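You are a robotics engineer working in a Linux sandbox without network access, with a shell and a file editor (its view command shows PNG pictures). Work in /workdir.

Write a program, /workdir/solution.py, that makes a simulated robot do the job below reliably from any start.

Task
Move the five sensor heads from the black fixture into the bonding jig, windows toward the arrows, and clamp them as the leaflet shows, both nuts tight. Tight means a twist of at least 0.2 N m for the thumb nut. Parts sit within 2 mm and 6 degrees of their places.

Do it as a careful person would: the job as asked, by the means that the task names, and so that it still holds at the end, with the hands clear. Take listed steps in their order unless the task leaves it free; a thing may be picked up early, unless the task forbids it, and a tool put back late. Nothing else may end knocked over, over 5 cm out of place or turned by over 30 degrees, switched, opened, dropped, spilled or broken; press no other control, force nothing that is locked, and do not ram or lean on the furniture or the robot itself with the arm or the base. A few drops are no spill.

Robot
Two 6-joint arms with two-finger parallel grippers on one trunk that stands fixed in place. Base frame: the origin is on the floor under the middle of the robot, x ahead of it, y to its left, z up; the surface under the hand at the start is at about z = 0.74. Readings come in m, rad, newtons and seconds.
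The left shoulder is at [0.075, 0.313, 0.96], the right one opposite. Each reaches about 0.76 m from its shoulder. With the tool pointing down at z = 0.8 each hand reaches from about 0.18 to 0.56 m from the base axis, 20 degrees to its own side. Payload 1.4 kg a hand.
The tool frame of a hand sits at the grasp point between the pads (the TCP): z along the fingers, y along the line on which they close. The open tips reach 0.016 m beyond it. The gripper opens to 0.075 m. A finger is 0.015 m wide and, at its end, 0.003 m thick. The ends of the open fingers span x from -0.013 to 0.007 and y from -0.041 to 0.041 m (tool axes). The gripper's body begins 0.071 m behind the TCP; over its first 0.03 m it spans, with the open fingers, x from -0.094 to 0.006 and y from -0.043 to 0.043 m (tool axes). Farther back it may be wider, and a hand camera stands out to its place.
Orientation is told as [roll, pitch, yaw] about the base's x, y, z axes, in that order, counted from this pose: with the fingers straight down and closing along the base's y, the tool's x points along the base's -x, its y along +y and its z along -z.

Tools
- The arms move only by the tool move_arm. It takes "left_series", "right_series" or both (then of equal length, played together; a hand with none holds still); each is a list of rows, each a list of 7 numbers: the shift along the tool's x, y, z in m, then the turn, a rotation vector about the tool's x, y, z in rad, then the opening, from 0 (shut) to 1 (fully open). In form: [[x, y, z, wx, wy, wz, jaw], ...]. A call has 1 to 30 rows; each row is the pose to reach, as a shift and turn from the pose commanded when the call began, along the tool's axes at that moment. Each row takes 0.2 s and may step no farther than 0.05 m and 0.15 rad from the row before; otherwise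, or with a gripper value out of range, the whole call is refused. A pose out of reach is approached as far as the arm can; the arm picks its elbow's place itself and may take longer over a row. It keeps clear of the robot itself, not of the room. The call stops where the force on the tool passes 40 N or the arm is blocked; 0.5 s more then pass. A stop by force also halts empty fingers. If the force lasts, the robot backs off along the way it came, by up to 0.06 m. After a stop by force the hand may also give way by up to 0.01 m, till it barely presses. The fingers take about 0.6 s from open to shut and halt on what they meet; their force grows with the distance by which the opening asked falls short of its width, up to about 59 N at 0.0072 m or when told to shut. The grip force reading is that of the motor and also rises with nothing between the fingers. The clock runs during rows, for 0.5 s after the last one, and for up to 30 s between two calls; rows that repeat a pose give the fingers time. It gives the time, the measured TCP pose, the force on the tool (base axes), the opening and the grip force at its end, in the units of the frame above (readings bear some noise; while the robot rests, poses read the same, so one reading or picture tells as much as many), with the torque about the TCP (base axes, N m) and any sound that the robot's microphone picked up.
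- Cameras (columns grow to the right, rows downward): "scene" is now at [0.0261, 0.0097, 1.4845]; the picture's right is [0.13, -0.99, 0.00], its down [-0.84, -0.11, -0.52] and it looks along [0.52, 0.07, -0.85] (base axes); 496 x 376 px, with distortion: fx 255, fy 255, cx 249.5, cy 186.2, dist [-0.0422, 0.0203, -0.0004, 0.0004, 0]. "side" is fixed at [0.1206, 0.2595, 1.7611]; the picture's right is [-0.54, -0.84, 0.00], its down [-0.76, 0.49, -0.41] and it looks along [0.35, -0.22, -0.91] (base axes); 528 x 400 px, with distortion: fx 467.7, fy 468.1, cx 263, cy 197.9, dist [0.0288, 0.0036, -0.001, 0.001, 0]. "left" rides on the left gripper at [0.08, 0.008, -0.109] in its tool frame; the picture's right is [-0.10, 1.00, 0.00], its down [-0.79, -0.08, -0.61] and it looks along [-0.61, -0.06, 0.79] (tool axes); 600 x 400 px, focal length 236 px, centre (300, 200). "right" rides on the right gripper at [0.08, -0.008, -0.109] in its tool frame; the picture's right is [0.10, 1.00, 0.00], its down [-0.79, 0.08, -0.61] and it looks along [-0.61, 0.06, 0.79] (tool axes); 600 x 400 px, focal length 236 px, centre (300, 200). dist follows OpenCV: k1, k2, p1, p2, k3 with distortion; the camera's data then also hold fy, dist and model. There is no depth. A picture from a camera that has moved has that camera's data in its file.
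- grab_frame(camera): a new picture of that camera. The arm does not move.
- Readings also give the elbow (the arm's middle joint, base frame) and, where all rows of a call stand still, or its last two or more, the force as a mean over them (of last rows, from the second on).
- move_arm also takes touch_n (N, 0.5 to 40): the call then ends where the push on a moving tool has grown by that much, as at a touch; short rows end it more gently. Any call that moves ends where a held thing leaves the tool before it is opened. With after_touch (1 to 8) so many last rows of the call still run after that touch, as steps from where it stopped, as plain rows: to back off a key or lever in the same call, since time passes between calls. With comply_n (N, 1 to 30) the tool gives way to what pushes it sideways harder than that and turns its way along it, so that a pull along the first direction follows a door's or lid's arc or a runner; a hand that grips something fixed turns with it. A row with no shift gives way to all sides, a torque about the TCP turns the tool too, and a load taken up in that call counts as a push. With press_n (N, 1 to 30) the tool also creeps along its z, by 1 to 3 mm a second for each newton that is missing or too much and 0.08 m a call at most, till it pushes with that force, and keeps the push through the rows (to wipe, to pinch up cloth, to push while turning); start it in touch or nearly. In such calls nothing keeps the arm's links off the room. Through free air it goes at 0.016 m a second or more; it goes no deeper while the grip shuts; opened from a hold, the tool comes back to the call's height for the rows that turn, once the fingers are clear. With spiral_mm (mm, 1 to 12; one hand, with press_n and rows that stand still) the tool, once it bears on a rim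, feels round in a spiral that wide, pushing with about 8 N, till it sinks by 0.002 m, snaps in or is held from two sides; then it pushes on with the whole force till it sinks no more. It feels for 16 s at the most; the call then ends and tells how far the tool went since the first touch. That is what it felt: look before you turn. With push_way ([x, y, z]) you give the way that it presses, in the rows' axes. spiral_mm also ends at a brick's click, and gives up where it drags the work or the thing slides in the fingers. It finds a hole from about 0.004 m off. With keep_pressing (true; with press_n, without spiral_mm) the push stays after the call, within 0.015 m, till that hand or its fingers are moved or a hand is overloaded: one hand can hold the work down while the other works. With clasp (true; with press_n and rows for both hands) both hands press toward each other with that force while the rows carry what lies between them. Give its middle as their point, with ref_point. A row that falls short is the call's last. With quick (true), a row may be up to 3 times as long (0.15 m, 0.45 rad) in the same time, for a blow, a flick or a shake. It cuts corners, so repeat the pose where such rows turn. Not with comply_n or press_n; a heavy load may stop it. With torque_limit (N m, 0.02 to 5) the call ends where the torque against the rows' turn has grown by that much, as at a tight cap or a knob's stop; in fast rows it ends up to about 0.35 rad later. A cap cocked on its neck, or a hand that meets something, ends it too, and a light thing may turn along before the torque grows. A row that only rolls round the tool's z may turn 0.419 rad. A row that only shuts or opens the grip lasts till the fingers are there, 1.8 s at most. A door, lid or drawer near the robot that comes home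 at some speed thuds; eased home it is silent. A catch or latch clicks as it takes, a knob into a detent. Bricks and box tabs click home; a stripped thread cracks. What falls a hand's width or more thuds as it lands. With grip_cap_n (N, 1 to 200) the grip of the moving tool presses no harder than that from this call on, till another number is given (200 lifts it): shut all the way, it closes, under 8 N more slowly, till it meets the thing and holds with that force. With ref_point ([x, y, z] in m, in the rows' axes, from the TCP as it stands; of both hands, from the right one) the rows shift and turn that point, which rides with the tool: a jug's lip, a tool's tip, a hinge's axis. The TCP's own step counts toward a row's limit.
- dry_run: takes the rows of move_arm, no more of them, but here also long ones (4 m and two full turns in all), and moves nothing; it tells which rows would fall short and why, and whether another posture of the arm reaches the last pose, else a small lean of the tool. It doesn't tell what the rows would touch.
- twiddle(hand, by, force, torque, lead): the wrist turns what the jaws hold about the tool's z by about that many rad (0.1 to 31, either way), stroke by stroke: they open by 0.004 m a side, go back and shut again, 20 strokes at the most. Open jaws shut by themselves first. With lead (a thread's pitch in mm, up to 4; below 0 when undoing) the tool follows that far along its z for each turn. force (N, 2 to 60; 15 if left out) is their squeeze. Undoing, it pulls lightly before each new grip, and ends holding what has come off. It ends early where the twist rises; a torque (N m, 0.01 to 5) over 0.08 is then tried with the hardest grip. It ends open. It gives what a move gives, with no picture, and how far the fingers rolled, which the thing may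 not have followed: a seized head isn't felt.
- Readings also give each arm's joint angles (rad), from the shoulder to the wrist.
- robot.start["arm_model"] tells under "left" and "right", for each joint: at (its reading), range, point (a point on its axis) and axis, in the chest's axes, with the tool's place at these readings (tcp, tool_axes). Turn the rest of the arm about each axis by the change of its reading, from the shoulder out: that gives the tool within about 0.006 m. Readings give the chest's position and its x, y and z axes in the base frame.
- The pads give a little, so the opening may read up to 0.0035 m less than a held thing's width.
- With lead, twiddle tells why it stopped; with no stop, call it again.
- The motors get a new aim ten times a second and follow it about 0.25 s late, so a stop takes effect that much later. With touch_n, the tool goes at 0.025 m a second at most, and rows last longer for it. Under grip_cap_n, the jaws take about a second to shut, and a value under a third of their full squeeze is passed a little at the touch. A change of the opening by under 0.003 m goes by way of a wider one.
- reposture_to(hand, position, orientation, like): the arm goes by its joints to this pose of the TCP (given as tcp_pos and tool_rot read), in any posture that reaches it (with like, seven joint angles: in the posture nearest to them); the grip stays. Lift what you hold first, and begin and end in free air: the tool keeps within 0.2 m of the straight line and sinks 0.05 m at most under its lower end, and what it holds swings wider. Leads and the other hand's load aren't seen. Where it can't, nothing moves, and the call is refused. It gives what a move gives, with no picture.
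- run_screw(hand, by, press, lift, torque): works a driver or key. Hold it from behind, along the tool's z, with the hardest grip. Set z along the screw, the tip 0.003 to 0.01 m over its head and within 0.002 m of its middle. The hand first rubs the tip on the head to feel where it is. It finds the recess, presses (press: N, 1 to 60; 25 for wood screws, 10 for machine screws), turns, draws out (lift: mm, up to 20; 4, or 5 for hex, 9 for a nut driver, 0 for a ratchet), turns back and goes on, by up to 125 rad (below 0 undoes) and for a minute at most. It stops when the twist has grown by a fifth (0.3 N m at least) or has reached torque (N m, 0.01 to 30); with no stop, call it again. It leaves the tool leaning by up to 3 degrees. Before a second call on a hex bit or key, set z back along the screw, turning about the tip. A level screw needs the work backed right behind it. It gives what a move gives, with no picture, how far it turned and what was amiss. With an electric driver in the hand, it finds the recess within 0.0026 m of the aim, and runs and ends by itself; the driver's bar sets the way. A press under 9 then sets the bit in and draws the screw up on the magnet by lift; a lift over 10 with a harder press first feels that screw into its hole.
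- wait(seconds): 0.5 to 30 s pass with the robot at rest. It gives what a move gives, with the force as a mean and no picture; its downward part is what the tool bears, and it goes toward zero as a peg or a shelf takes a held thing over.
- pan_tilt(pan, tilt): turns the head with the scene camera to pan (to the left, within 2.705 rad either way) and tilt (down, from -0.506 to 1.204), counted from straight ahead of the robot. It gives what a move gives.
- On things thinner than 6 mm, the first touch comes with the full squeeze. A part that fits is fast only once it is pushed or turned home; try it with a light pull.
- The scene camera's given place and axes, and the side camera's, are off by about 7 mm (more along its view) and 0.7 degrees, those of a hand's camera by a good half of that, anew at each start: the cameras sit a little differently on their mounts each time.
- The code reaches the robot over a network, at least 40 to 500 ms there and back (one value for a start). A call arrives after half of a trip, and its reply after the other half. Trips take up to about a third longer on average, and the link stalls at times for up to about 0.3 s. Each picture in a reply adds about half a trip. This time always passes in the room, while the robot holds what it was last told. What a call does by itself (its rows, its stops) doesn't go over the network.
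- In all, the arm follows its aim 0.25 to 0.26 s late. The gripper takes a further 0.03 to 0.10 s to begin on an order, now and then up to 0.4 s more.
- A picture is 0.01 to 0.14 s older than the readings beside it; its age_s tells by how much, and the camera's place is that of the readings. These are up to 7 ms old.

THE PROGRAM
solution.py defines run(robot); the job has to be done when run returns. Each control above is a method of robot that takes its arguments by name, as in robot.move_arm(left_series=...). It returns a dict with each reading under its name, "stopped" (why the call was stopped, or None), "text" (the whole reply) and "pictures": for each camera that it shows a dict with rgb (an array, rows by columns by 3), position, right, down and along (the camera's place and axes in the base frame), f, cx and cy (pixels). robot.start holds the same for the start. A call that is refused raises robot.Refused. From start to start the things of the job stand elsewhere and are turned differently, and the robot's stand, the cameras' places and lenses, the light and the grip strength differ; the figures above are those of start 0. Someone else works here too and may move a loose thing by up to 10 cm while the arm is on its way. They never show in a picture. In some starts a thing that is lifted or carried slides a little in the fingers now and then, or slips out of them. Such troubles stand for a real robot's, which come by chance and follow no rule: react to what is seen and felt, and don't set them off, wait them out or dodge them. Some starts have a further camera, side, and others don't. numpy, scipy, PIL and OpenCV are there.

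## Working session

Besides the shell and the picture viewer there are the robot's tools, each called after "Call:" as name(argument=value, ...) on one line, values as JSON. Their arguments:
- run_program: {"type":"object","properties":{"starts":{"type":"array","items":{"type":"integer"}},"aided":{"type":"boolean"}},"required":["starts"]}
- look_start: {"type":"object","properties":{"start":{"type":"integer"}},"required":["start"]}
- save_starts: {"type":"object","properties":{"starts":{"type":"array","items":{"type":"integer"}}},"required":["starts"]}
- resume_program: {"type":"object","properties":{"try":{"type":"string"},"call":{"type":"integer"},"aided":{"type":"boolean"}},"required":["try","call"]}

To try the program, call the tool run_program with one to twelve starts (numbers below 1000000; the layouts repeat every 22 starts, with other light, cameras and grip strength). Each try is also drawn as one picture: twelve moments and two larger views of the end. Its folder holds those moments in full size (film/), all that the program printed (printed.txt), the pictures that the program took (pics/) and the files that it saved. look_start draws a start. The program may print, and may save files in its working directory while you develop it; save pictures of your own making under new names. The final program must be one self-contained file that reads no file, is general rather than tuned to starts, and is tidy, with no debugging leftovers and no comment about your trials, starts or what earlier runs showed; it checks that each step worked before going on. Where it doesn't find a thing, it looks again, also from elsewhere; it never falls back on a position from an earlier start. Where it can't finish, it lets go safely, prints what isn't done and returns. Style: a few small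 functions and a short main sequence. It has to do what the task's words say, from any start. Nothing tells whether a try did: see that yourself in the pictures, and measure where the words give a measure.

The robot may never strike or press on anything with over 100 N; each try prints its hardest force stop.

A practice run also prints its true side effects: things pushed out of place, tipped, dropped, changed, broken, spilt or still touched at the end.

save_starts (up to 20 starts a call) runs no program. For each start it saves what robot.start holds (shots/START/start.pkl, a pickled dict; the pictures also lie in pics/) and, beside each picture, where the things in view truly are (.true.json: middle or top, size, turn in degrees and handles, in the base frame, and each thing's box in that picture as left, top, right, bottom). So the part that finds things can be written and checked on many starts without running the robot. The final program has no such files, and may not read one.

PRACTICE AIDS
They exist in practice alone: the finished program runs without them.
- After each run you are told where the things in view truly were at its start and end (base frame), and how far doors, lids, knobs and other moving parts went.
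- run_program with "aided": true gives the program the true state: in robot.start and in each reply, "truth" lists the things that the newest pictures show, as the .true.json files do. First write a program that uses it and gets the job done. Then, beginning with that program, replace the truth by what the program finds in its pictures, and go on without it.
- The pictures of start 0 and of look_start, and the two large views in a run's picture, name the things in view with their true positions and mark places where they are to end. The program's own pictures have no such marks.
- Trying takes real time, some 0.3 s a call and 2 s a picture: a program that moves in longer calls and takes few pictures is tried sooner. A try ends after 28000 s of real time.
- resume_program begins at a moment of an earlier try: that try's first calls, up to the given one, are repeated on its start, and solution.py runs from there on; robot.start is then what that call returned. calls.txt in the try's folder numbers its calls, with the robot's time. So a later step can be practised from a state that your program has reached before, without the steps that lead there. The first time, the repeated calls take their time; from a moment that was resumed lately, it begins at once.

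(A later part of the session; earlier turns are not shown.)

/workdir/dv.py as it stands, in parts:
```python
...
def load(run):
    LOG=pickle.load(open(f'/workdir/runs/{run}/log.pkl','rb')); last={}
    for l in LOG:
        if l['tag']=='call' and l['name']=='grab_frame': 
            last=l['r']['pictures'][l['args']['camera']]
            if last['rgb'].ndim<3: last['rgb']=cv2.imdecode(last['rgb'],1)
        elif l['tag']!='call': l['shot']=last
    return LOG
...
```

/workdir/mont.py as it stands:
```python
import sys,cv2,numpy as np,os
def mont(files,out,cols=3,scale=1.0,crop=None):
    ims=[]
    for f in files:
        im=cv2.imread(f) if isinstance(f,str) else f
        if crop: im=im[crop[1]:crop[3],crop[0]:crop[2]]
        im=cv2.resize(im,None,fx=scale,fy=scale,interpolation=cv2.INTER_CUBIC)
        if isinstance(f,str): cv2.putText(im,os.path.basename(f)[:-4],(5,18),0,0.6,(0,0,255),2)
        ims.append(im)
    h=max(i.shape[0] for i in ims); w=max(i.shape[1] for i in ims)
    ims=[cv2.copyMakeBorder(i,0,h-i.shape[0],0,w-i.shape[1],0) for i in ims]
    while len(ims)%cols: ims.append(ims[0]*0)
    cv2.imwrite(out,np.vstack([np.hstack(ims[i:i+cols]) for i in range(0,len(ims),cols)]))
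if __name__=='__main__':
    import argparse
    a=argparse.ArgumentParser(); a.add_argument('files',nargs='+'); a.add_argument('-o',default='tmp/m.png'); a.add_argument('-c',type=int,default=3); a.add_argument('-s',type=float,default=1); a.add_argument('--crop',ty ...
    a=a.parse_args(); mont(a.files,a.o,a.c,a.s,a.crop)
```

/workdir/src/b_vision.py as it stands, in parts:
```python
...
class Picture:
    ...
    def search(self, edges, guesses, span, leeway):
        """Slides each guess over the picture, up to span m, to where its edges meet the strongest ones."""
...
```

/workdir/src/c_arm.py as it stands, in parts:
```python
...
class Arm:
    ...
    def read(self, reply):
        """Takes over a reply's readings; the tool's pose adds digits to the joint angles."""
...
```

```bash
cd /workdir; cat lg.py lp.py tmp/v.py lq.py tr.py tmp/lag3.py; ls; ls runs | tail -20; df -h . | tail -1
```

```text
import sys
exec(open('dv.py').read())
L=load(sys.argv[1]); a,b=int(sys.argv[2]),int(sys.argv[3]); tags=sys.argv[4].split(',') if len(sys.argv)>4 else None
def f(v,k=''):
    if isinstance(v,np.ndarray):
        if v.shape==(4,4): return str(tw(v).round(1)) if k not in('tool',) else str((v[:3,3]*1000).round(1))
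        return str((v*(1000 if k in('step',) else 1)).round(1))
    if isinstance(v,(float,np.floating)): return '%.2f'%(v*(1000 if k in('high','height','gap') else 1))
    return str(v)
for l in L:
    if a<=l['n']<=b and l['tag'] not in('call','start','survey') and (tags is None or l['tag'] in tags):
        print(l['n'],l['tag'],' '.join(f'{k}={f(v,k)}' for k,v in l.items() if k not in('n','tag','shot','cam','before','kind','side')))
import sys
exec(open('dv.py').read())
L=load(sys.argv[1]); ns=[int(x) for x in sys.argv[2].split(',')]; K={k.name:k for k in(HEAD,PAD,NUT,BAR)}
box=eval(sys.argv[3]) if len(sys.argv)>3 else (90,64); sc=int(sys.argv[4]) if len(sys.argv)>4 else 5; ims=[]
for n in ns:
    ls=[l for l in L if l['n']==n and l['tag'] in('inhand','locate')]; lk=[l for l in L if l['n']==n and l['tag']=='look']
    if not ls: print('none',n); continue
    l=ls[-1]; hand=[solid(apply(lk[-1]['tool'],p)) for p in(*fingers(lk[-1]['gap']),PALM)]
    p=Picture(l['shot'],l['cam'],hand); T=l['T'] if l['T'] is not None else l['before']
    fin=np.vstack([dots(f[:8],.002) for f in fingers(lk[-1]['gap'])])[:0]
    tips=np.array([apply(lk[-1]['tool'],(7*MM,s*(lk[-1]['gap']/2+y),15.5*MM)) for s in(-1,1) for y in(0,.003)])
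    ims.append(label(overlay(p,[(JIG_EDGES,np.eye(4)),(tips,np.eye(4)),(K[l['kind']].edges,T)],sc,box,gamma=.8),str(n)))
mont(ims,'tmp/a.png',max(1,1500//(box[0]*sc)))
import sys
exec(open('dv.py').read())
L=load(sys.argv[1]); ns=[int(x) for x in sys.argv[2].split(',')]; K={k.name:k for k in(HEAD,PAD,NUT,BAR)}; ims=[]
box=eval(sys.argv[3]) if len(sys.argv)>3 else None; sc=int(sys.argv[4]) if len(sys.argv)>4 else 2
for n in ns:
    ls=[l for l in L if l['n']==n and l['tag'] in('inhand','locate')]; lk=[l for l in L if l['n']==n and l['tag']=='look'][-1]
    p=Picture(lk['shot'],lk['cam'],[solid(apply(lk['tool'],p)) for p in(*fingers(lk['gap']),PALM)])
    im=overlay(p,[(JIG_EDGES,np.eye(4))]+[(K[l['kind']].edges,l['T']) for l in ls[-1:] if l['T'] is not None],sc,None,gamma=.8)
    if box: im=im[box[1]*sc:box[3]*sc,box[0]*sc:box[2]*sc].copy()
    ims.append(label(im,str(n)))
mont(ims,'tmp/a.png',max(1,1500//ims[0].shape[1]))
import sys
exec(open('dv.py').read())
L=load(sys.argv[1]); a,b=int(sys.argv[2]),int(sys.argv[3])
for l in L:
    if a<=l['n']<=b and l['tag']=='call' and l['name']!='grab_frame':
        s=[k for k in l['args'] if k.endswith('_series')]; side=s[0][:-7] if s else l['args'].get('hand','left')
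        r=l['r']; j=np.array(r[side+'_joint angles'])[[0,1,3,4,5,6]]
        print(l['n'],side[0],len(l['args'][s[0]]) if s else l['name'],(j*1000).round().astype(int),(np.array(r[side+'_tcp_pos'])*1000).round(1),np.array(r[side+'_force']).round(1),'gap %.1f'%(r[side+'_finger_gap']*1000),(r['stopped'] or '')[:70])
import sys,pickle,numpy as np
# changes of true places over a run
L=pickle.load(open(f'/workdir/runs/{sys.argv[1]}/log.pkl','rb')); a,b=(int(sys.argv[2]),int(sys.argv[3])) if len(sys.argv)>2 else (0,9999)
known=[]
for l in L:
    if l['tag'] in('call','start') and l['r'].get('truth'):
        new=[]
        for t in l['r']['truth']:
            key=(t['name'],np.array(t['centre']))
            if not any(k[0]==key[0] and np.abs(k[1]-key[1]).max()<.0025 for k in known) and not any(w in t['name'] for w in('tray','leaf')):
                known.append(key); new.append('%s(%.0f,%.0f,%.0f%s)'%(t['name'].split()[-1],*key[1]*1000,' tilt%.0f'%t['tilt'] if t.get('tilt',0)>4 else ''))
        if new and a<=l['n']<=b: print(l['n'],*new,end=' | ')
print()
import sys
exec(open('tmp/lag.py').read())
a,b=int(sys.argv[2]),int(sys.argv[3])
for o in chain(sys.argv[1]):
    if a<=o['n']<=b:
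        R=o['rows']; print(o['n'],o['side'][0],len(R),'q',(o['q']*1000).round().astype(int),'dq',((o['q']-o['q0'])*1000).round().astype(int),'row0-q0',((R[0]-o['q0'])*1000).round().astype(int),'last-q',((R[-1]-o['q'])*1000).round().astype(int))
an.py
cal1.py
cal2.py
cal3.py
dv.py
harness.py
lg.py
lib0.py
lp.py
lq.py
mk.py
mont.py
p1.py
p2.py
p3.py
pics
probes_b1.py
probes_fetch.py
probes_n1.py
probes_n2.py
probes_n3.py
probes_n4.py
probes_p4.py
probes_p5.py
probes_p6.py
probes_p7.py
probes_p8.py
probes_p9.py
probes_s1.py
probes_s2.py
probes_setup.py
runs
shots
solution.py
src
stack.py
start0
tmp
tr.py
trk.py
vis0.py
019_start7
020_start7
021_start7
022_start7
023_start7
024_start7
025_start7
026_start0
026_start1
026_start15
026_start5
027_start0
027_start15
028_start15
029_start0
029_start1
029_start12
029_start15
029_start3
029_start5
/dev/vda        252G  6.3G   75G   8% /
```

```bash
cd /workdir; cat dv.py; python3 lg.py 029_start5 780 900 | cut -c1-200 | head -90
```

```text
import sys,pickle,time,glob,os; sys.path.insert(0,'/workdir')
from mont import mont
for f in sorted(glob.glob('/workdir/src/*.py')): exec(compile(open(f).read(),f,'exec'))
np.set_printoptions(precision=2,suppress=True,linewidth=200)
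def camT(pic):
    R=np.array([pic['right'],pic['down'],pic['along']]).T
    u,_,v=np.linalg.svd(R); T=np.eye(4); T[:3,:3]=u@v; T[:3,3]=pic['position']; return T
def tw(T): return twist(T)/spread(1,1)
def overlay(pic,items,s=3,box=None,margin=MM,gamma=1):
    im=cv2.resize((255*(pic.rgb[...,::-1]/255)**gamma).astype(np.uint8),None,fx=s,fy=s,interpolation=cv2.INTER_CUBIC)
    allp=[]
    for (E,T),col in zip(items,itertools.cycle([(0,0,255),(0,255,0),(255,0,255),(0,255,255)])):
        X=pic.showing(E,T,margin)[:,:3] if E.shape[1]>3 else E
        if len(X)==0: continue
        px=pic.project(apply(T,X))[0]; allp.append(px)
        for p in (px+.5)*s-.5:
            if np.abs(p).max()<9000: cv2.circle(im,(int(p[0]*16),int(p[1]*16)),14,col,-1,cv2.LINE_AA,4)
    if box:
        c=(allp[-1].min(0)+allp[-1].max(0))/2*s if allp else np.array([300,200])*s
        im=cv2.getRectSubPix(im,(box[0]*s,box[1]*s),(float(round(c[0]))+.5,float(round(c[1]))+.5))
    return im
def label(im,t): cv2.putText(im,t,(5,18),0,.55,(0,0,255),2); return im

def load(run):
    LOG=pickle.load(open(f'/workdir/runs/{run}/log.pkl','rb')); last={}
    for l in LOG:
        if l['tag']=='call' and l['name']=='grab_frame': 
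            last=l['r']['pictures'][l['args']['camera']]
            if last['rgb'].ndim<3: last['rgb']=cv2.imdecode(last['rgb'],1)
        elif l['tag']!='call': l['shot']=last
    return LOG
def crop(rgb,c,w,h,s,gamma=1):
    im=cv2.getRectSubPix(np.ascontiguousarray(rgb[...,::-1]).astype(np.uint8),(w,h),(float(round(c[0]))-.5,float(round(c[1]))-.5))
    return (255*(cv2.resize(im,None,fx=s,fy=s,interpolation=cv2.INTER_CUBIC)/255.)**gamma).astype(np.uint8)

def note(*a,**k): pass
780 twist torque=0.13 gap=23.70 lag=[  1.   29.6 -22.6  17.9  18.8  22.9]
784 look tool=[  -1.1 -108.    53.3] gap=35.60 fixed=True share=0.67 count=89
784 locate T=[  -0.1 -108.6   32.4    0.    -0.    -0.4] share=0.76
784 stroke z=32.04 miss=[0.9 0.3 0.2] fixed=True
786 twist torque=0.07 gap=23.40 lag=[  2.4 -38.2  21.7 -26.9  14.6  25.6]
787 twist torque=0.06 gap=23.40 lag=[  5.9 -32.4  10.9 -16.1  17.   22.6]
788 twist torque=0.09 gap=23.40 lag=[  5.  -34.9  16.  -20.7  13.5  16.6]
789 twist torque=0.10 gap=23.40 lag=[  5.2 -33.5  12.7 -16.4  13.2  16.2]
790 twist torque=0.09 gap=23.40 lag=[  4.8 -32.5  10.7 -15.1  12.6  18.2]
791 twist torque=0.11 gap=23.40 lag=[  5.1 -16.3  10.8 -14.9  13.3  18.7]
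792 twist torque=0.16 gap=23.40 lag=[  4.4  26.1 -15.7  12.8  12.9  20.3]
793 twist torque=0.29 gap=23.10 lag=[  5.8  28.8 -21.7  21.   20.7  41.1]
794 twist torque=0.52 gap=23.10 lag=[  4.9  27.4 -19.   21.3  19.9  57. ]
795 twist torque=0.71 gap=23.10 lag=[  6.8  27.6 -19.7  27.1  24.8  82.1]
799 look tool=[  17.2 -108.6   75.7] gap=74.90 fixed=True share=0.81 count=187
799 locate T=[  -0.5 -108.1   32.    -0.    -0.    -0. ] share=0.80
801 look tool=[  8.5 -92.1  69.2] gap=74.90 fixed=True share=0.89 count=173
801 locate T=[  -0.2 -108.6   32.     0.    -0.    -2.9] share=0.84
801 tight T=[  -0.  -108.1   31.5    0.     0.    -2.9] tight=True
806 look tool=[  5.3 100.4  76. ] gap=40.60 fixed=True share=0.91 count=74
806 locate T=[  0.9 108.7  36.5   0.   -0.   75.6] share=0.40
809 look tool=[  4.4 101.9  76. ] gap=40.60 fixed=True share=0.89 count=72
809 locate T=[  0.7 108.8  36.5   0.   -0.   66.6] share=0.48
812 look tool=[  4.7 102.2  74.7] gap=40.60 fixed=True share=0.93 count=75
812 locate T=[  0.9 108.7  36.5   0.   -0.   63.5] share=0.43
815 look tool=[  5.9 102.3  76.3] gap=40.60 fixed=True share=0.85 count=66
815 locate T=[  1.1 109.9  36.5   0.    0.   76.4] share=0.54
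818 look tool=[  4.5 103.1  75.1] gap=40.60 fixed=True share=0.91 count=72
818 locate T=[  0.6 108.7  36.5   0.   -0.   73.5] share=0.54
821 look tool=[  5.2 103.6  76.2] gap=40.60 fixed=True share=0.83 count=65
821 locate T=[  0.6 109.6  36.5   0.   -0.   76.8] share=0.52
```

```bash
cd /workdir; python3 lp.py 029_start5 806,809,811,813 '(110,80)' 6; ls runs/029_start5 | head; cat runs/029_start5/printed.txt
```

```text
none 811
none 813
calls.txt
film
film.png
log.pkl
pics
printed.txt
solution.py
state_129.pkl
state_169.pkl
state_216.pkl
TROUBLE 806 the thumb nut is not where it was
TROUBLE 809 the thumb nut is not where it was
TROUBLE 812 the thumb nut is not where it was
TROUBLE 815 the thumb nut is not where it was
TROUBLE 818 the thumb nut is not where it was
TROUBLE 821 the thumb nut is not where it was
Traceback (most recent call last):
  File "solution.py", line 1328, in run
    try: _run(Spy(robot))
         ~~~~^^^^^^^^^^^^
  File "solution.py", line 1287, in run
    persist(bench, tighten, nut)
    ~~~~~~~^^^^^^^^^^^^^^^^^^^^^
  File "solution.py", line 1270, in persist
    step(bench, *args)
    ~~~~^^^^^^^^^^^^^^
  File "solution.py", line 1183, in tighten
    come_beside(bench, arm, nut, grip)
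    ~~~~~~~~~~~^^^^^^^^^^^^^^^^^^^^^^^
  File "solution.py", line 1036, in come_beside
    goal = line_up(arm, aim, spread(np.array([1.2, 1, 1.2]), np.array([3, 4, 2.5])), rise)
  File "solution.py", line 1007, in line_up
    goal, about = aim()
                  ~~~^^
  File "solution.py", line 1027, in aim
    raise Trouble(f"the {kind.name} is not where it was")
<run_path>.Trouble: the thumb nut is not where it was
```

```bash
cd /workdir; python3 lp.py 029_start5 806,809,812,815 '(110,80)' 6
```

```text
(no output)
```

View /workdir/tmp/a.png

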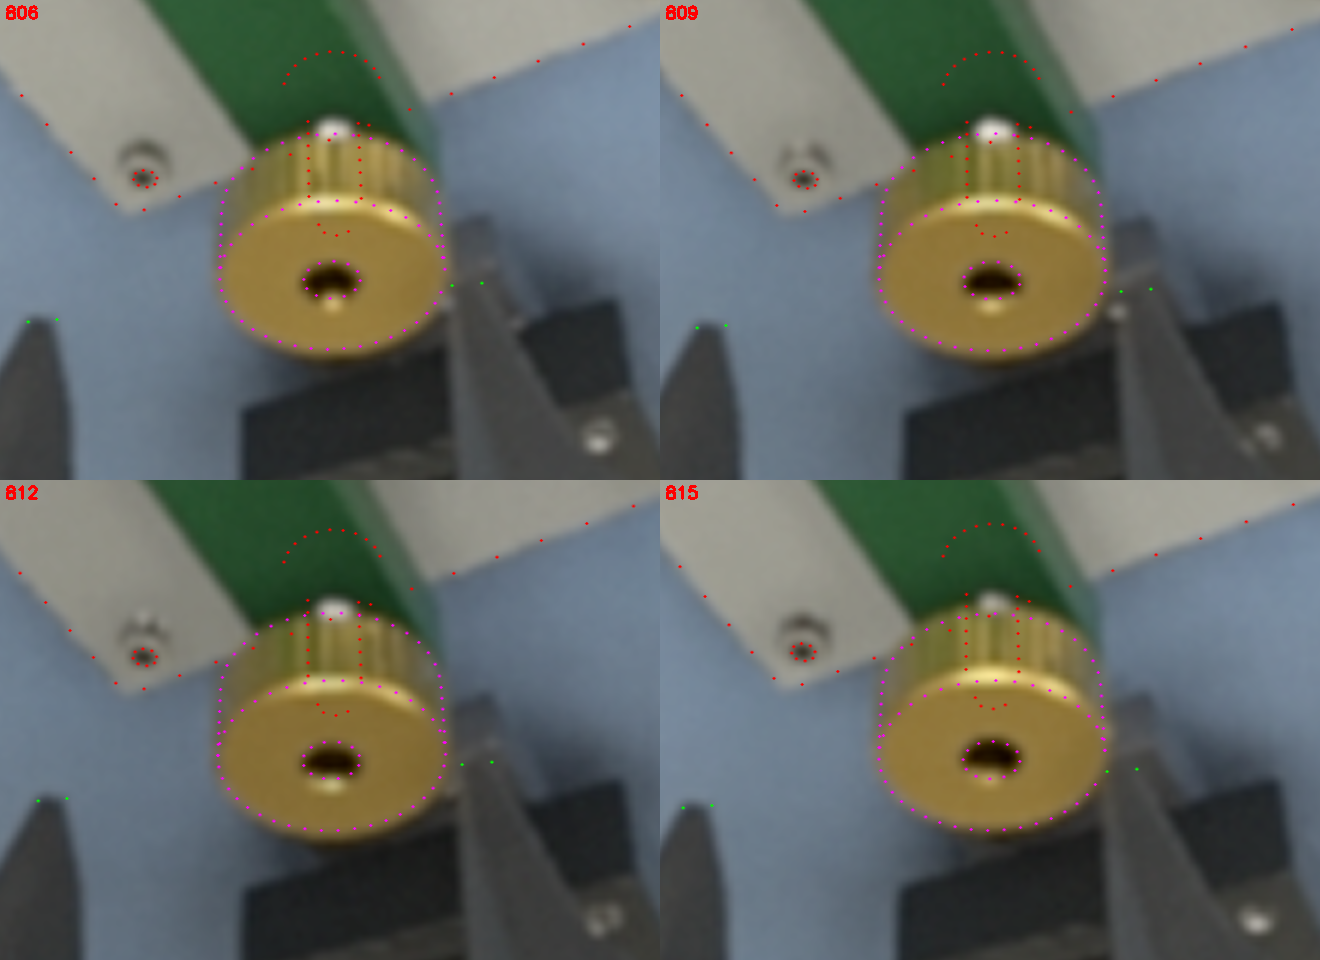

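```bash
cd /workdir; python3 tmp/lag3.py 029_start12 538 548 | cut -c1-220; python3 lq.py 029_start12 538 548; python3 lg.py 029_start12 530 550 contact,gauge,seated,plan
```

```text
539 l 2 q [-400  911 1276  735 -188 -387] dq [ 0  2 -2  4 -3 -3] row0-q0 [ -1  -6  -1  24 -24 -30] last-q [-1 -8  1  0 -1  1]
541 l 2 q [-400  911 1276  737 -188 -387] dq [0 0 0 2 0 0] row0-q0 [-1 -8  1 22 -2 -1] last-q [-1 -8  1  1 -2 -1]
543 l 8 q [-400  932 1272  738 -188 -387] dq [ 0 21 -4  1  0  0] row0-q0 [-1 29  1  0 -2 -1] last-q [-1 37  5 -1 -2 -1]
545 l 5 q [-400  948 1272  737 -188 -387] dq [ 0 16  0 -1  0  0] row0-q0 [-1 -6  5 -1 -2 -1] last-q [ -1 -22   5   0  -2  -1]
546 l 7 q [-398  915 1276  731 -187 -387] dq [  2 -33   4  -6   1   0] row0-q0 [ -1 -59   5   0  -2  -1] last-q [ -3 -52   1   6  -3  -1]
547 l 18 q [-414 1159  730 1215   16  487] dq [ -16  244 -546  484  203  874] row0-q0 [  3 -64 -46  69   1   0] last-q [ -7  15  15 -13   5  17]
539 l 2 [ 400  911 1276  735 1759  387] [504.1 128.2 785.6] [-3.5  1.6 -0.5] gap 17.2 
541 l 2 [ 400  911 1276  737 1759  387] [503.6 128.5 785.6] [-2.3  0.1 -0.9] gap 17.2 
543 l 8 [ 400  932 1272  738 1759  387] [501.1 130.1 776.5] [-3.9  1.1  5.6] gap 17.2 
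545 l 5 [ 400  948 1272  737 1759  387] [498.9 130.9 769.6] [-2.8  1.7 -0.4] gap 29.3 
546 l 7 [ 398  915 1276  731 1758  387] [504.4 128.5 784.3] [ 0.7 -0.6 -3.2] gap 29.3 
547 l 18 [ 414 1159  730 1215 1555 -487] [510.3 122.  804.2] [ 0.8 -0.3  1.9] gap 74.9 
532 gauge high=-0.33 miss=[ 0.2 -0.2 -0.   1.   2.1  0. ]
544 contact high=0.14 miss=[-0.6  0.3  0.1  1.   2.5  0. ] aim=(0, 0)
550 seated what=pressure pad miss=[ 0.   0.4 -0.1] turn=0.90
```

```bash
cd /workdir; python3 lg.py 029_start15 440 570 plan,line,gauge,contact,seated,depth,held | cut -c1-170; python3 tr.py 029_start15 440 570
```

```text
449 depth high=4.22 miss=[ 3.6  3.1  2.6 -0.6 -1.   0.7]
457 plan what=pressure pad at=[-134.9 -310.3  -12.    -0.    -0.    53.2] arm=right grip=y0 l35 r0 a0 to=[0.  0.  9.8 0.  0.  0. ] cost=2.19
459 line off=0.53 step=[ 0.  -0.   0.   3.7  0.  -9.2] height=15.14
467 depth high=1.04 miss=[ 0.9  1.2  0.6 -0.9 -0.6 -0.4]
468 held miss=[ 0.3  1.8  1.1 -0.9 -0.6 -0.4] fixed=False
472 line off=4.66 step=[  0.    0.    0.  -13.8 -11.4  14.3] height=8.94
475 line off=1.01 step=[ 0.   0.   0.  -4.4  0.2 -0.9] height=8.32
477 gauge high=-0.69 miss=[-0.1 -0.4 -0.5  1.7  0.2  0.5]
479 line off=10.82 step=[ 0.   0.   0.   4.  21.4 -1.8] height=10.52
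482 line off=2.92 step=[ 0.   0.   0.  -5.5 -0.4 -1.6] height=10.74
485 line off=0.85 step=[ 0.   0.   0.  -1.7 -0.5 -2.3] height=11.28
487 contact high=6.16 miss=[ 2.2  1.8  6.2  1.1 -0.2 -0.1] aim=(0, 0)
489 line off=5.85 step=[ 0.  -0.   0.  10.3 -4.4 -3.5] height=16.83
491 line off=10.27 step=[  0.    0.    0.  -17.7   9.9   3.2] height=7.49
494 line off=4.08 step=[ 0.  -0.   0.   6.9 -4.9  1. ] height=9.14
497 line off=4.27 step=[ 0.  -0.   0.   8.1 -1.1  1.3] height=11.84
500 line off=1.78 step=[ 0.  -0.   0.   2.8 -2.5  1.3] height=11.62
502 contact high=6.17 miss=[ 1.9  1.1  6.2  0.9 -0.3 -0. ] aim=(0, 0)
504 line off=6.97 step=[  0.   -0.    0.    7.6 -13.4   0.6] height=14.87
507 line off=11.62 step=[  0.    0.    0.  -20.6   9.6   0.4] height=5.07
510 line off=2.21 step=[ 0.  -0.   0.   4.1  0.5  1.3] height=9.53
513 line off=0.94 step=[ 0.  -0.   0.   1.6  0.1  0.1] height=9.45
515 contact high=6.17 miss=[ 4.7  3.9  6.2  1.3 -0.6  0.1] aim=(0, 0)
517 line off=13.13 step=[ 0.  -0.   0.  24.4 -0.5  0.6] height=4.24
521 line off=4.55 step=[ 0.  -0.   0.  -3.5 -7.6  1.8] height=12.32
524 line off=3.61 step=[0.  0.  0.  0.2 7.9 1. ] height=10.91
526 line off=0.83 step=[ 0.   0.   0.  -1.2 -0.5  0.3] height=10.74
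528 contact high=6.15 miss=[ 1.9  0.7  6.1  0.7 -0.  -0. ] aim=(0, 0)
530 line off=3.33 step=[ 0.  -0.   0.   0.7 -7.4 -0.9] height=5.86
534 line off=0.36 step=[ 0.  -0.   0.   0.4  0.6  1.4] height=14.94
536 contact high=6.12 miss=[ 3.3  2.9  6.1  1.2 -0.3  0. ] aim=(0, 0)
539 line off=7.39 step=[ 0.  -0.   0.  12.9  4.1  2.2] height=13.31
542 line off=12.20 step=[  0.    0.    0.  -20.8  -5.3  -0.1] height=4.02
545 line off=6.06 step=[  0.    0.    0.  -10.6  -1.6   0.2] height=4.93
548 line off=0.41 step=[ 0.  -0.   0.   0.2 -0.7 -1. ] height=7.29
550 contact high=6.19 miss=[ 1.1  0.6  6.2  0.8 -0.2  0. ] aim=(0, 0)
552 line off=4.56 step=[  0.    0.    0.   -9.2 -20.4  -1.8] height=14.83
554 line off=1.00 step=[ 0.   0.   0.  -3.5 -2.2 -2.4] height=14.84
556 gauge high=1.93 miss=[ 2.9  1.7  2.1  2.1 -0.5  0.4]
558 line off=23.47 step=[ 0.  -0.   0.  43.8  1.6  6.6] height=5.00
562 line off=7.47 step=[  0.   -0.    0.   -4.1 -12.2   6.5] height=11.61
565 line off=4.55 step=[ 0.   0.   0.  -4.   8.9  0.2] height=9.90
568 line off=0.82 step=[ 0.  -0.   0.   0.8  1.2  0. ] height=10.60
570 contact high=-4.98 miss=[-2.3 -1.5 -5.   0.4  1.5  0.1] aim=(0, 0)
469 pad(426,-261,761) | 470 pad(539,-56,826) | 471 pad(551,52,781) | 473 pad(552,57,781) | 476 head(550,53,762 tilt14) pad(549,54,771) | 484 pad(554,52,783) | 486 pad(553,52,773) | 491 pad(550,50,778) | 492 pad(555,52,780) | 514 pad(556,54,773) | 516 head(554,55,763) | 527 head(557,56,763) | 535 head(560,58,763) | 541 pad(549,47,775) | 551 pad(555,53,786) | 553 pad(554,57,786) | 555 head(563,60,763) | 557 pad(555,57,778) | 559 head(562,63,763) pad(546,49,774) | 563 pad(549,54,784) | 569 pad(544,48,764) | 
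```

```bash
cd /workdir; cat > tmp/st1.py <<'E'
import sys
exec(open('dv.py').read())
for run in sys.argv[1:]:
    L=pickle.load(open(f'/workdir/runs/{run}/log.pkl','rb')); out={}; cur=None
    for l in L:
        if l['tag']=='plan': cur=out.setdefault(l['what'].split()[-1],[]); cur.append(f"{l['n']}{l['arm'][0]} {l['grip'].split(' r')[0]}"+('>T' if l['to'][2,3]<0 else ''))
        if cur is None: continue
        if l['tag']=='gauge': cur[-1]+=' g%.1f'%(l['high']*1000)
        if l['tag']=='contact': cur[-1]+=' c%.1f'%(l['high']*1000)
    print(run)
    for k,v in out.items(): print('  ',k,' | '.join(v))
E
python3 tmp/st1.py 029_start0 029_start1 029_start5 029_start12 029_start15 | cut -c1-420
```

```text
029_start0
   head 69l y0 l35 g0.1 c-0.0 | 113l y0 l30 g0.1 c-0.1 | 162l y0 l25 g-0.4 c0.9 | 203l y0 l20 | 222l y0 l20 g-0.6 c-0.1 | 270l y0 l20 g-1.4 c0.0
   pad 316r y0 l20 g-0.8 c0.2 | 361r y0 l20 g-0.2 c0.1 | 402r y0 l20 g-1.0 c0.3 | 453r y0 l25 g-1.3 c0.1 | 496r y0 l35 g0.3 c-0.4
   bar 533l y0 l20>T | 555r y0 l20 c-1.3
   nut 594r y0 l20 g-0.7 c0.1 | 635l y0 l20 g0.5 c-0.3
029_start1
   head 69l y0 l20>T | 89r y0 l25 g-0.8 c0.1 | 128l y0 l20>T | 146r y0 l25 g-0.8 c-0.1 | 184l y0 l30 g1.7 c-0.1 | 236l y0 l25 g-0.5 c-0.1 | 271l y0 l20 g-0.0 c-0.0
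   pad 312r y0 l25 g-0.4 c0.1 | 361r y0 l25 g-2.0 g-0.2 c0.1 | 414r y0 l30 g0.1 c-0.2 | 450r y0 l35 g-0.8 c0.1 | 500r y0 l20>T | 517l y0 l20 g-0.3 c0.1
   bar 557l y0 l35>T | 577l y0 l35 c0.1
   nut 618r y0 l20 g-0.5 c-0.1 | 651r y0 l40>T | 671l y0 l20 g-0.8 c0.1
029_start5
   head 50l y0 l25 g-0.5 c0.0 | 87l y0 l20 g-1.0 c-0.2 | 134l y0 l20 g-1.5 c-0.1 | 174l y0 l20 g-1.6 c0.1 | 221l y0 l15 g-0.9 c-0.2
   pad 258r y0 l20 g-1.0 c0.3 | 297l y0 l20 g-0.6 c0.2 | 335r y0 l30 g-1.3 c0.1 | 390r y0 l35 g-0.7 c0.0 | 439r y0 l30>T | 469l y0 l20 g-0.7 c0.3
   bar 515l y0 l30 c-0.6 c-0.4
   nut 577r y0 l20 g0.7 c0.2 | 622r y0 l35>T | 639l y0 l20 g-0.5 c0.1
029_start12
   head 51l y0 l30 g-0.3 c-0.1 | 95l y0 l25 g-0.7 c-0.0 | 140l y0 l20 g-0.8 c0.3 | 191l y0 l15 g0.2 c0.2 | 237l y0 l15 g0.9 c-0.0
   pad 282r y0 l20 g-0.9 c0.2 | 320r y0 l25 g0.0 c0.1 | 353r y0 l30 g0.1 c0.1 | 388r y0 l40>T | 412l y0 l20 g-1.0 c4.3 c4.3 c0.4 | 495r y0 l20>T | 515l y0 l20 g-0.3 c0.1
   bar 556l y0 l45>T | 578l y0 l25 c-1.8 | 620l y0 l25 c20.9 c21.0 c20.9 c21.1 c-0.2 c21.0 c21.1 c21.6 c2.1 c0.5
   nut 831r y0 l20 g0.8 c0.0 | 870r y0 l20>T | 893l y0 l20 g0.5 c0.1
029_start15
   head 74l y0 l35 g-0.3 c-0.1 | 119l y0 l30 g-1.0 c0.2 | 173l y0 l25 g1.8 c1.7 c1.8 c0.2 | 235l y0 l20 g-1.3 c-0.0 | 284l y0 l20 g0.7 c-0.0
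   pad 323r y0 l25 g-0.4 c0.1 | 360l y0 l30 g-0.7 c0.2 | 399r y0 l35 | 457r y0 l35 g-0.7 c6.2 c6.2 c6.2 c6.1 c6.1 c6.2 g1.9 c-5.0 c-5.2 c-5.2 c-5.1 c-5.1 c-5.1 | 610l y0 l25 g1.3 c-5.0 c-5.2 c-5.2 c-5.2 c-5.1 c-5.2 g-2.2 g-0.3 c-2.3 | 710r y0 l20>T | 740l y0 l25 g2.3 g0.4 c4.0 c3.9 c4.0 c4.0 c4.0 c4.0 g-0.0 c4.0 c4.0 c4.0 c3.9 c3.9 c3.9 | 962l y0 l25 g2.7 g0.4 c4.1 c4.1 c4.1 c4.1 c4.0 c4.1 g-0.1 c4.1 c4.1 c4.1 c4.1 c
```

```bash
cd /workdir; cat > tmp/st2.py <<'E'
import sys,pickle,glob,re,collections
for run in sys.argv[1:]:
    L=pickle.load(open(f'/workdir/runs/{run}/log.pkl','rb')); ev=[]
    for l in L:
        if l['tag']=='call':
            r=l['r']
            if r.get('stopped'): ev.append((l['n'],r['stopped'][:70]))
            for k in r:
                if 'sound' in k and r[k]: ev.append((l['n'],str(r[k])[:60]))
            m=re.search(r'(thud|click|crack)[^\n]*',r.get('text',''))
            if m: ev.append((l['n'],m.group(0)[:60]))
    print(run,L[-1]['n'],ev[:8])
E
python3 tmp/st2.py $(ls runs | grep -E '^02[3-9]') | cut -c1-400
```

```text
023_start7 609 []
024_start7 673 []
025_start7 685 [(685, 'stopped in row 3 (right hand): the held thing left the tool; the comma')]
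026_start0 470 [(320, 'stopped in row 5 (left hand): the held thing left the tool; the comman')]
026_start1 155 []
026_start15 1375 []Traceback (most recent call last):
  File "/workdir/tmp/st2.py", line 3, in <module>
    L=pickle.load(open(f'/workdir/runs/{run}/log.pkl','rb')); ev=[]
EOFError: Ran out of input
```

```bash
cd /workdir; cat > tmp/st3.py <<'E'
import sys
exec(open('dv.py').read())
# in-hand movement between the pick and the first look, and from look to look
for run in sys.argv[1:]:
    L=pickle.load(open(f'/workdir/runs/{run}/log.pkl','rb')); out=[]; first=False
    for l in L:
        if l['tag']=='held': first=True
        if l['tag']=='inhand' and first:
            first=False; out.append('%s:%s'%(l['kind'].split()[-1][0],','.join('%.0f'%x for x in l['moved'])))
    print(run,' '.join(out))
E
python3 tmp/st3.py 029_start0 029_start1 029_start5 029_start12 029_start15 | cut -c1-420; cat runs/029_start1/printed.txt | head -20; python3 tr.py 029_start1 300 620 | cut -c1-1500
```

```text
029_start0 h:0,-0,0,0,0,-0 h:0,-0,0,-0,0,0 h:0,-1,0,0,-1,0 h:0,-0,0,-0,0,0 h:-0,-0,-0,-0,-0,0 p:0,0,1,0,1,-0 p:0,-0,0,0,1,0 p:1,-0,1,-0,1,0 p:-0,0,-0,-0,1,0 p:1,-0,2,-0,0,0 b:0,0,-0,0,-0,0 n:0,-0,0,0,-1,-0 n:-1,-0,-2,0,0,-0
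029_start1 h:1,0,1,-0,-1,0 h:1,0,1,0,-1,-0 h:-0,0,-0,-0,-1,0 h:-0,-0,-0,-0,-1,0 h:-0,-0,-0,-0,-0,0 p:1,-0,1,0,0,0 p:0,1,1,-0,0,-0 p:1,0,1,0,0,0 p:0,0,0,-0,1,-0 p:1,-0,1,0,1,-0 b:1,-0,-0,0,-0,0 n:-0,0,-0,0,-1,-0 n:0,-0,0,0,-0,0
029_start5 h:0,-0,1,-0,-0,0 h:0,-0,-0,-0,-1,-0 h:0,-0,-0,-0,-1,0 h:0,-0,0,-0,-0,0 h:0,-0,0,-0,0,0 p:0,0,1,-0,2,0 p:0,-0,1,0,2,-0 p:0,0,1,-0,1,0 p:0,0,1,-0,1,-0 p:1,-0,2,0,2,-0 b:1,-0,-1,0,-0,-0 n:0,0,1,0,3,0 n:0,-0,0,-0,-1,0
029_start12 h:0,0,0,-0,0,0 h:0,-0,0,-0,-0,0 h:-0,-0,0,0,0,0 h:0,0,0,0,1,-0 h:-1,0,-1,-0,0,-0 p:1,0,1,-0,1,-0 p:0,0,0,-0,0,-0 p:0,0,1,0,0,-0 p:1,-0,1,-0,1,-0 p:0,-0,1,0,2,-0 b:-3,-0,6,-0,-4,-0 b:-0,-0,2,-0,-1,-0 n:0,-0,0,-0,-0,-0 n:-0,-0,-0,0,-0,0
029_start15 h:0,-0,1,-0,-0,0 h:0,-0,1,-0,-1,0 h:0,0,1,-0,-0,-0 h:0,-0,0,0,-0,0 h:0,0,1,-0,0,0 p:1,0,1,-0,1,0 p:1,-0,1,0,1,0 p:0,0,0,0,0,-0 p:0,-0,1,0,1,-0 p:0,-0,1,0,1,-0 p:1,-0,1,0,1,-0 p:1,-0,1,0,1,-0
TROUBLE 495 the pressure pad is not where it was
TROUBLE 870 the right arm stopped: out of reach
TROUBLE 999 the thumb nut does not come down tight on the bar
TROUBLE 1046 the thumb nut is not where it was
DONE
324 pad(444,6,757) | 325 pad(557,-73,784) | 327 pad(554,-66,783) | 330 pad(551,-67,771) | 332 pad(553,-66,778) | 334 pad(553,-69,778) | 348 pad(550,-72,767) | 380 pad(370,8,762) | 381 pad(554,-36,785) | 383 pad(550,-30,784) | 385 pad(547,-33,772) | 389 pad(553,-30,782) | 391 pad(550,-32,771) | 395 pad(553,-34,782) | 401 pad(550,-36,767) | 424 pad(549,-222,761) | 425 pad(564,-98,827) | 426 pad(552,4,783) | 428 pad(554,7,783) | 431 pad(550,5,771) | 433 pad(552,6,778) | 435 pad(552,2,778) | 437 pad(550,0,767) | 441 pad(550,-54,765 tilt90) | 459 pad(469,-247,759) | 460 pad(541,-71,827) | 461 pad(551,40,781) | 463 pad(551,43,781) | 466 pad(550,41,771) | 471 pad(554,38,782) | 479 pad(551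,36,767) | 490 pad(589,-300,750) | 506 pad(594,-300,761) | 507 pad(465,-52,830) | 508 pad(393,8,761) | 509 pad(388,3,746) | 528 pad(393,-2,760) | 529 pad(554,72,783) | 531 pad(553,75,783) | 534 pad(549,76,771) | 544 pad(550,72,767) | 566 bar(651,37,749 tilt9) | 567 bar(493,-26,811 tilt5) | 568 bar(422,-37,750 tilt5) | 569 bar(420,-36,746) | 589 bar(424,-38,757) | 590 bar(551,2,803) | 593 bar(554,4,806) | 601 bar(552,1,808) | 603 bar(549,1,790) | 605 bar(549,1,779) | 
```

```bash
cd /workdir; python3 tmp/st2.py $(ls runs | grep -E '^029') | cut -c1-400; python3 lg.py 026_start0 300 325 plan,held,shut; python3 lg.py 025_start7 660 690 plan,held,shut; python3 lq.py 029_start1 860 872; python3 lg.py 029_start1 690 1100 stroke,tight,depth | cut -c1-100 | head -70
```

```text
029_start0 962 []
029_start1 1070 []
029_start12 1003 [(401, 'stopped in row 2 (right hand): the force on the tool passed its limit '), (571, 'stopped in row 7 (left hand): the held thing left the tool; the comman')]
029_start15 1302 []
029_start3 158 []
029_start5 821 []
300 plan what=sensor head at=[-8.2  2.   8.7  0.   0.   2.4] arm=left grip=y0 l20 r0 a0 to=[0.  0.  3.8 0.  0.  0. ] cost=0.11
318 shut gap=11.90 force=24.10
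319 held miss=[ 1.1 -0.1 -0.3  0.6  1.   0.1] fixed=True
860 r 5 [  353  1061   897   967  1264 -1058] [ 554.  -103.2  809.1] [ 9.3  3.2 -0.2] gap 23.2 
861 r 4 [ 358 1011  997  845 1321 -796] [ 553.1 -103.7  809.2] [9.8 2.1 0.8] gap 23.2 
862 r 4 [ 365  988 1044  778 1395 -548] [ 552.5 -104.5  809. ] [8.6 2.9 0.6] gap 23.2 
863 r 4 [ 374  972 1077  731 1480 -295] [ 551.8 -105.   809.1] [ 9.8  2.7 -0.7] gap 23.2 
864 r 5 [ 379  972 1079  726 1562  -63] [ 550.9 -105.5  808.5] [6.3 1.3 1.1] gap 23.2 
865 r 4 [ 387  979 1072  740 1649  183] [ 549.1 -105.4  807. ] [-9.3 -3.6  1.1] gap 23.2 
866 r 4 [ 394  993 1040  785 1728  424] [ 548.4 -105.1  807. ] [-7.2 -2.1  0.6] gap 23.2 
867 r 4 [ 400 1026  972  874 1794  677] [ 547.2 -104.4  806.9] [-10.   -4.8   1.1] gap 23.2 
868 r 5 [ 405 1070  887  983 1845  930] [ 546.5 -103.8  806.5] [-9.9 -5.1  1.3] gap 23.2 
869 r 5 [ 405 1127  770 1117 1874 1175] [ 545.8 -103.6  806.6] [-9.1 -4.9 -0.1] gap 23.2 
870 r 5 [ 403 1126  770 1117 1873 1176] [ 546.4 -103.8  807.1] [0.5 0.8 0.4] gap 35.3 
871 r 5 [ 403 1126  770 1117 1873 1176] [ 546.3 -103.7  807.1] [5.9 2.4 0.8] gap 44.2 
872 r 15 [ 372  946 1023  806 1504 -265] [ 553.8 -108.4  834.8] [-8.  -3.3 -0.6] gap 39.2 
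692 depth high=2.35 miss=[ 1.9  1.5  1.8 -0.2  0.4  0.1]
706 depth high=0.21 miss=[-0.6  0.2  0.4  0.2 -0.  -0.1]
743 depth high=-1.27 miss=[-1.   1.2 -1.  -0.2 -0.   0.1]
751 stroke z=37.52 miss=[-1.1 -0.2 -1. ] fixed=True
758 stroke z=37.08 miss=[ 0.4  0.2 -0.6] fixed=True
765 stroke z=36.61 miss=[-1.4  0.3  0.6] fixed=True
772 stroke z=36.22 miss=[2.1 0.3 1. ] fixed=True
779 stroke z=36.00 miss=[ 0.7 -0.2 -0.1] fixed=True
786 stroke z=35.55 miss=[ 0.1  0.3 -0.2] fixed=True
793 stroke z=35.13 miss=[-2.5 -0.  -0.2] fixed=True
800 stroke z=34.71 miss=[ 1.8 -0.5 -0. ] fixed=True
807 stroke z=34.33 miss=[ 0.9 -0.7 -0.1] fixed=True
814 stroke z=33.77 miss=[-1.1 -0.5  0.2] fixed=True
821 stroke z=33.57 miss=[0.3 1.1 0.4] fixed=True
828 stroke z=32.83 miss=[ 0.7 -0.  -0.1] fixed=True
843 stroke z=32.78 miss=[-0.2  0.8  0.6] fixed=True
858 stroke z=32.28 miss=[ 0.3 -0.1 -0.5] fixed=True
882 depth high=1.53 miss=[ 0.8 -0.1  1.3 -1.5  1.1  0.5]
892 tight T=[   0.2 -108.    31.5    0.     0.     1.3] tight=True
911 depth high=3.52 miss=[ 1.3  1.5  3.3 -0.1  2.5  0. ]
915 depth high=2.67 miss=[ 0.7  1.   2.6  0.1  2.4 -0. ]
919 depth high=0.87 miss=[ 0.1  0.9  0.9  0.2  2.5 -0.1]
927 stroke z=37.25 miss=[-0.  -1.9 -1.9] fixed=True
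934 stroke z=37.07 miss=[ 0.  -0.5 -0.3] fixed=True
941 stroke z=36.74 miss=[-0.4 -0.7  0.4] fixed=True
948 stroke z=36.19 miss=[-0.3  0.4 -0.7] fixed=True
955 stroke z=35.83 miss=[-0.3  0.4  0.4] fixed=True
962 stroke z=35.38 miss=[ 0.  -0.8 -0.3] fixed=True
969 stroke z=35.04 miss=[ 0.4 -0.5  0.5] fixed=True
976 stroke z=34.67 miss=[0.9 0.2 0.2] fixed=True
983 stroke z=34.26 miss=[-1.5 -0.1  0. ] fixed=True
990 stroke z=33.98 miss=[ 0.6  0.  -0.4] fixed=True
999 tight T=[ -0.1 108.1  33.4   0.    0.   -3.8] tight=True
1013 depth high=0.60 miss=[ 0.9 -0.1  0.3 -0.6 -0.7  0.2]
1021 stroke z=33.05 miss=[-1.4 -3.5 -2.5] fixed=True
1029 tight T=[ -0.1 108.1  32.7   0.    0.   -0. ] tight=True
1042 depth high=2.25 miss=[ 0.4  1.8  2.2 -0.7  0.2  0.3]
1059 depth high=1.64 miss=[ 0.6 -0.3  1.5 -0.1  0.1  0.1]
1068 tight T=[   0.2 -108.1   31.6    0.     0.    -8.7] tight=True
```

```bash
cd /workdir; python3 lg.py 029_start1 985 1030 twist,stroke,tight | cut -c1-120; python3 lq.py 029_start1 983 1028; python3 lq.py 029_start12 564 573;  python3 tr.py 029_start12 556 580
```

```text
985 twist torque=0.16 gap=23.20 lag=[  7.8  30.8 -23.2  23.1  16.4  21.8]
986 twist torque=0.23 gap=23.20 lag=[  8.1  28.5 -17.4  16.2  20.2  26.6]
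990 stroke z=33.98 miss=[ 0.6  0.  -0.4] fixed=True
992 twist torque=0.39 gap=23.50 lag=[  5.1  30.7 -22.1  16.8  17.3  46.3]
993 twist torque=0.31 gap=23.50 lag=[  3.5  41.2 -42.   34.7  14.2  42.3]
999 tight T=[ -0.1 108.1  33.4   0.    0.   -3.8] tight=True
1016 twist torque=0.42 gap=23.80 lag=[  5.1  29.4 -19.2  17.   13.   48.5]
1017 twist torque=0.47 gap=23.80 lag=[  5.   29.7 -18.8  18.9  13.2  50.1]
1021 stroke z=33.05 miss=[-1.4 -3.5 -2.5] fixed=True
1023 twist torque=0.64 gap=23.00 lag=[  6.1  35.  -23.8  31.7  20.   70. ]
1029 tight T=[ -0.1 108.1  32.7   0.    0.   -0. ] tight=True
984 l 5 [ 403 1112  791 1105 1888 1211] [548.3 105.7 809.2] [ 1.8 -0.5 -0.1] gap 23.2 
985 l 15 [ 363  962 1098  717 1457 -291] [551.2 107.  809. ] [-10.3   2.5  -0.4] gap 23.2 
986 l 10 [  346  1140   740  1147  1223 -1311] [551.8 105.3 808.2] [-11.7   2.2  -0.1] gap 23.2 
987 l 5 [  346  1143   735  1157  1220 -1328] [550.7 105.2 808.4] [-5.9  1.1  0. ] gap 35.3 
988 l 12 [ 379  955 1114  705 1580   47] [547.1 105.6 808.1] [ 1.4 -0.1 -1. ] gap 35.3 
989 l 11 [ 408 1107  803 1100 1888 1218] [546.2 103.1 808.7] [-5.9  3.8  1.2] gap 35.3 
991 l 5 [ 405 1105  801 1098 1888 1216] [547.5 104.7 809.7] [ 1.4 -0.5  0.3] gap 23.5 
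992 l 15 [ 361  960 1103  717 1461 -265] [550.1 108.  809. ] [-9.5  1.9  0.5] gap 23.5 
993 l 10 [  342  1122   775  1119  1220 -1292] [551.6 106.8 808.4] [-9.3  1.8  0.6] gap 23.5 
994 l 5 [  340  1122   773  1126  1220 -1325] [551.6 107.2 808.3] [-9.3  2.4  0.1] gap 35.6 
995 l 8 [  342  1068   780  1122  1220 -1304] [557.4 104.8 835.1] [ 7.1 -2.1 -0.7] gap 35.6 
996 l 12 [ 361  986  876 1004 1400 -545] [546.  110.7 850.2] [ 4.4 -1.6 -0.3] gap 74.5 
998 l 15 [ 398  929 1065  782 1765  520] [552.9 104.1 833.3] [ 1.4 -0.7  1.4] gap 74.5 
1000 l 14 [ 401 1065  819 1080 1885 1199] [552.8 104.2 826.5] [1.2 0.1 1.9] gap 39.5 
1002 l 2 [ 398 1063  819 1077 1864 1197] [553.5 102.6 827.3] [ 5.5 -2.1  1.1] gap 39.5 
1003 l 2 [ 398 1061  826 1077 1869 1197] [551.9 104.1 825.6] [-4.2  2.7 -2.1] gap 39.5 
1005 l 7 [ 398 1091  827 1075 1869 1197] [548.3 105.2 810.2] [-7.   3.3 -0.1] gap 39.5 
1006 l 2 [ 398 1089  826 1075 1869 1197] [548.4 104.9 811.2] [-4.7  1.8 -1.3] gap 39.5 
1007 l 2 [ 398 1089  826 1075 1869 1197] [548.6 104.9 811.3] [-4.2  2.4 -1.6] gap 39.5 
1008 l 2 [ 398 1089  826 1075 1869 1197] [548.6 104.7 811.3] [-2.9  1.6 -1.4] gap 39.5 
1009 l 2 [ 398 1089  826 1075 1869 1197] [548.6 104.7 811.3] [-3.2  1.8 -1.4] gap 39.5 
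1010 l 2 [ 400 1091  824 1075 1869 1197] [548.7 104.5 811.4] [ 0.4 -0.4 -2. ] gap 39.5 
1011 l 2 [ 398 1091  824 1075 1869 1197] [548.8 105.  811.3] [-2.8  1.5 -1.2] gap 39.5 
1012 l 2 [ 398 1094  826 1075 1869 1197] [548.3 105.  809.6] [-4.9  1.8 -0.7] gap 39.5 
1015 l 5 [ 398 1094  824 1079 1871 1197] [548.2 105.1 810. ] [-1.8  0.4  0.3] gap 23.8 
1016 l 15 [ 360  963 1094  721 1457 -264] [550.9 107.6 809.4] [-8.9  2.1  0.6] gap 23.8 
1017 l 10 [  342  1138   742  1141  1218 -1286] [551.9 106.2 808.8] [-11.9   2.    0.2] gap 23.8 
1018 l 5 [  342  1147   724  1159  1218 -1326] [552.4 106.4 809. ] [ 1.  -1.1  0.7] gap 35.8 
1019 l 12 [ 372  955 1105  712 1581   44] [549.6 108.5 810.3] [ 2.4 -0.7 -0.4] gap 35.8 
1020 l 11 [ 403 1100  813 1091 1892 1210] [548.1 107.1 809.7] [-8.7  4.7 -0.8] gap 35.8 
1022 l 5 [ 400 1100  810 1087 1892 1213] [550.1 108.  810.7] [ 3.2 -1.1 -0.1] gap 23.0 
1023 l 15 [ 361  958 1103  703 1464 -243] [552.8 106.2 810.3] [-6.6  0.9  0.4] gap 23.0 
1024 l 5 [ 361  960 1101  710 1459 -302] [552.4 108.4 809.2] [-7.4  1.5  0.2] gap 36.1 
1025 l 8 [ 363  922 1100  712 1463 -253] [555.9 104.1 829.1] [ 2.4 -0.8 -2.1] gap 36.1 
1026 l 8 [ 363  976  885  995 1419 -527] [547.6 111.8 852.7] [-7.8  3.2 -1.9] gap 75.0 
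1028 l 16 [ 394  930 1063  782 1765  522] [553.6 105.3 832.9] [0.6 0.  2.5] gap 75.0 
564 l 2 [  230  1368   552   763   925 -1216] [647.2  93.8 771.5] [ 0.6 -0.4  0.2] gap 31.6 
566 l 8 [  229  1407   562   759   923 -1216] [637.1  96.4 745.1] [-2.8 -0.3  4.3] gap 31.6 
568 l 5 [  225  1417   545   764   908 -1216] [638.2  95.7 745.5] [ 2.  -0.4  3. ] gap 17.9 
569 l 6 [  225  1412   536   775   915 -1216] [639.3  96.7 749.5] [ 9.8 -2.3 -4.4] gap 17.2 
570 l 16 [ 442  522 1923   35 1175 -702] [473.1  62.6 831. ] [ 7.9  0.2 -1.6] gap 17.5 
571 l 15 [ 590  265 2344 -143 1199 -487] [355.   52.8 825.2] [-2.2  0.4  1.9] gap 9.0 stopped in row 7 (left hand): the held thing left the tool; the comman
572 l 16 [-250  155 1944  742 1597 -199] [378.8 394.6 906.8] [-6.3 -1.6 -1.4] gap 9.0 
573 l 15 [-958  225 1656 1323 1628   17] [209.4 527.5 962.5] [-1.3 -2.5 -1.7] gap 9.0 
569 bar(632,19,748 tilt10) | 570 pad(464,-22,757 tilt180) head(491,70,762 tilt90) pad(489,31,766 tilt78) head(466,47,758 tilt90) pad(463,122,757 tilt180) pad(481,58,766 tilt90) head(503,-22,762 tilt7) pad(463,14,757 tilt180) bar(485,0,794 tilt17) | 571 head(523,-21,760 tilt20) bar(421,-33,755 tilt5) | 
```

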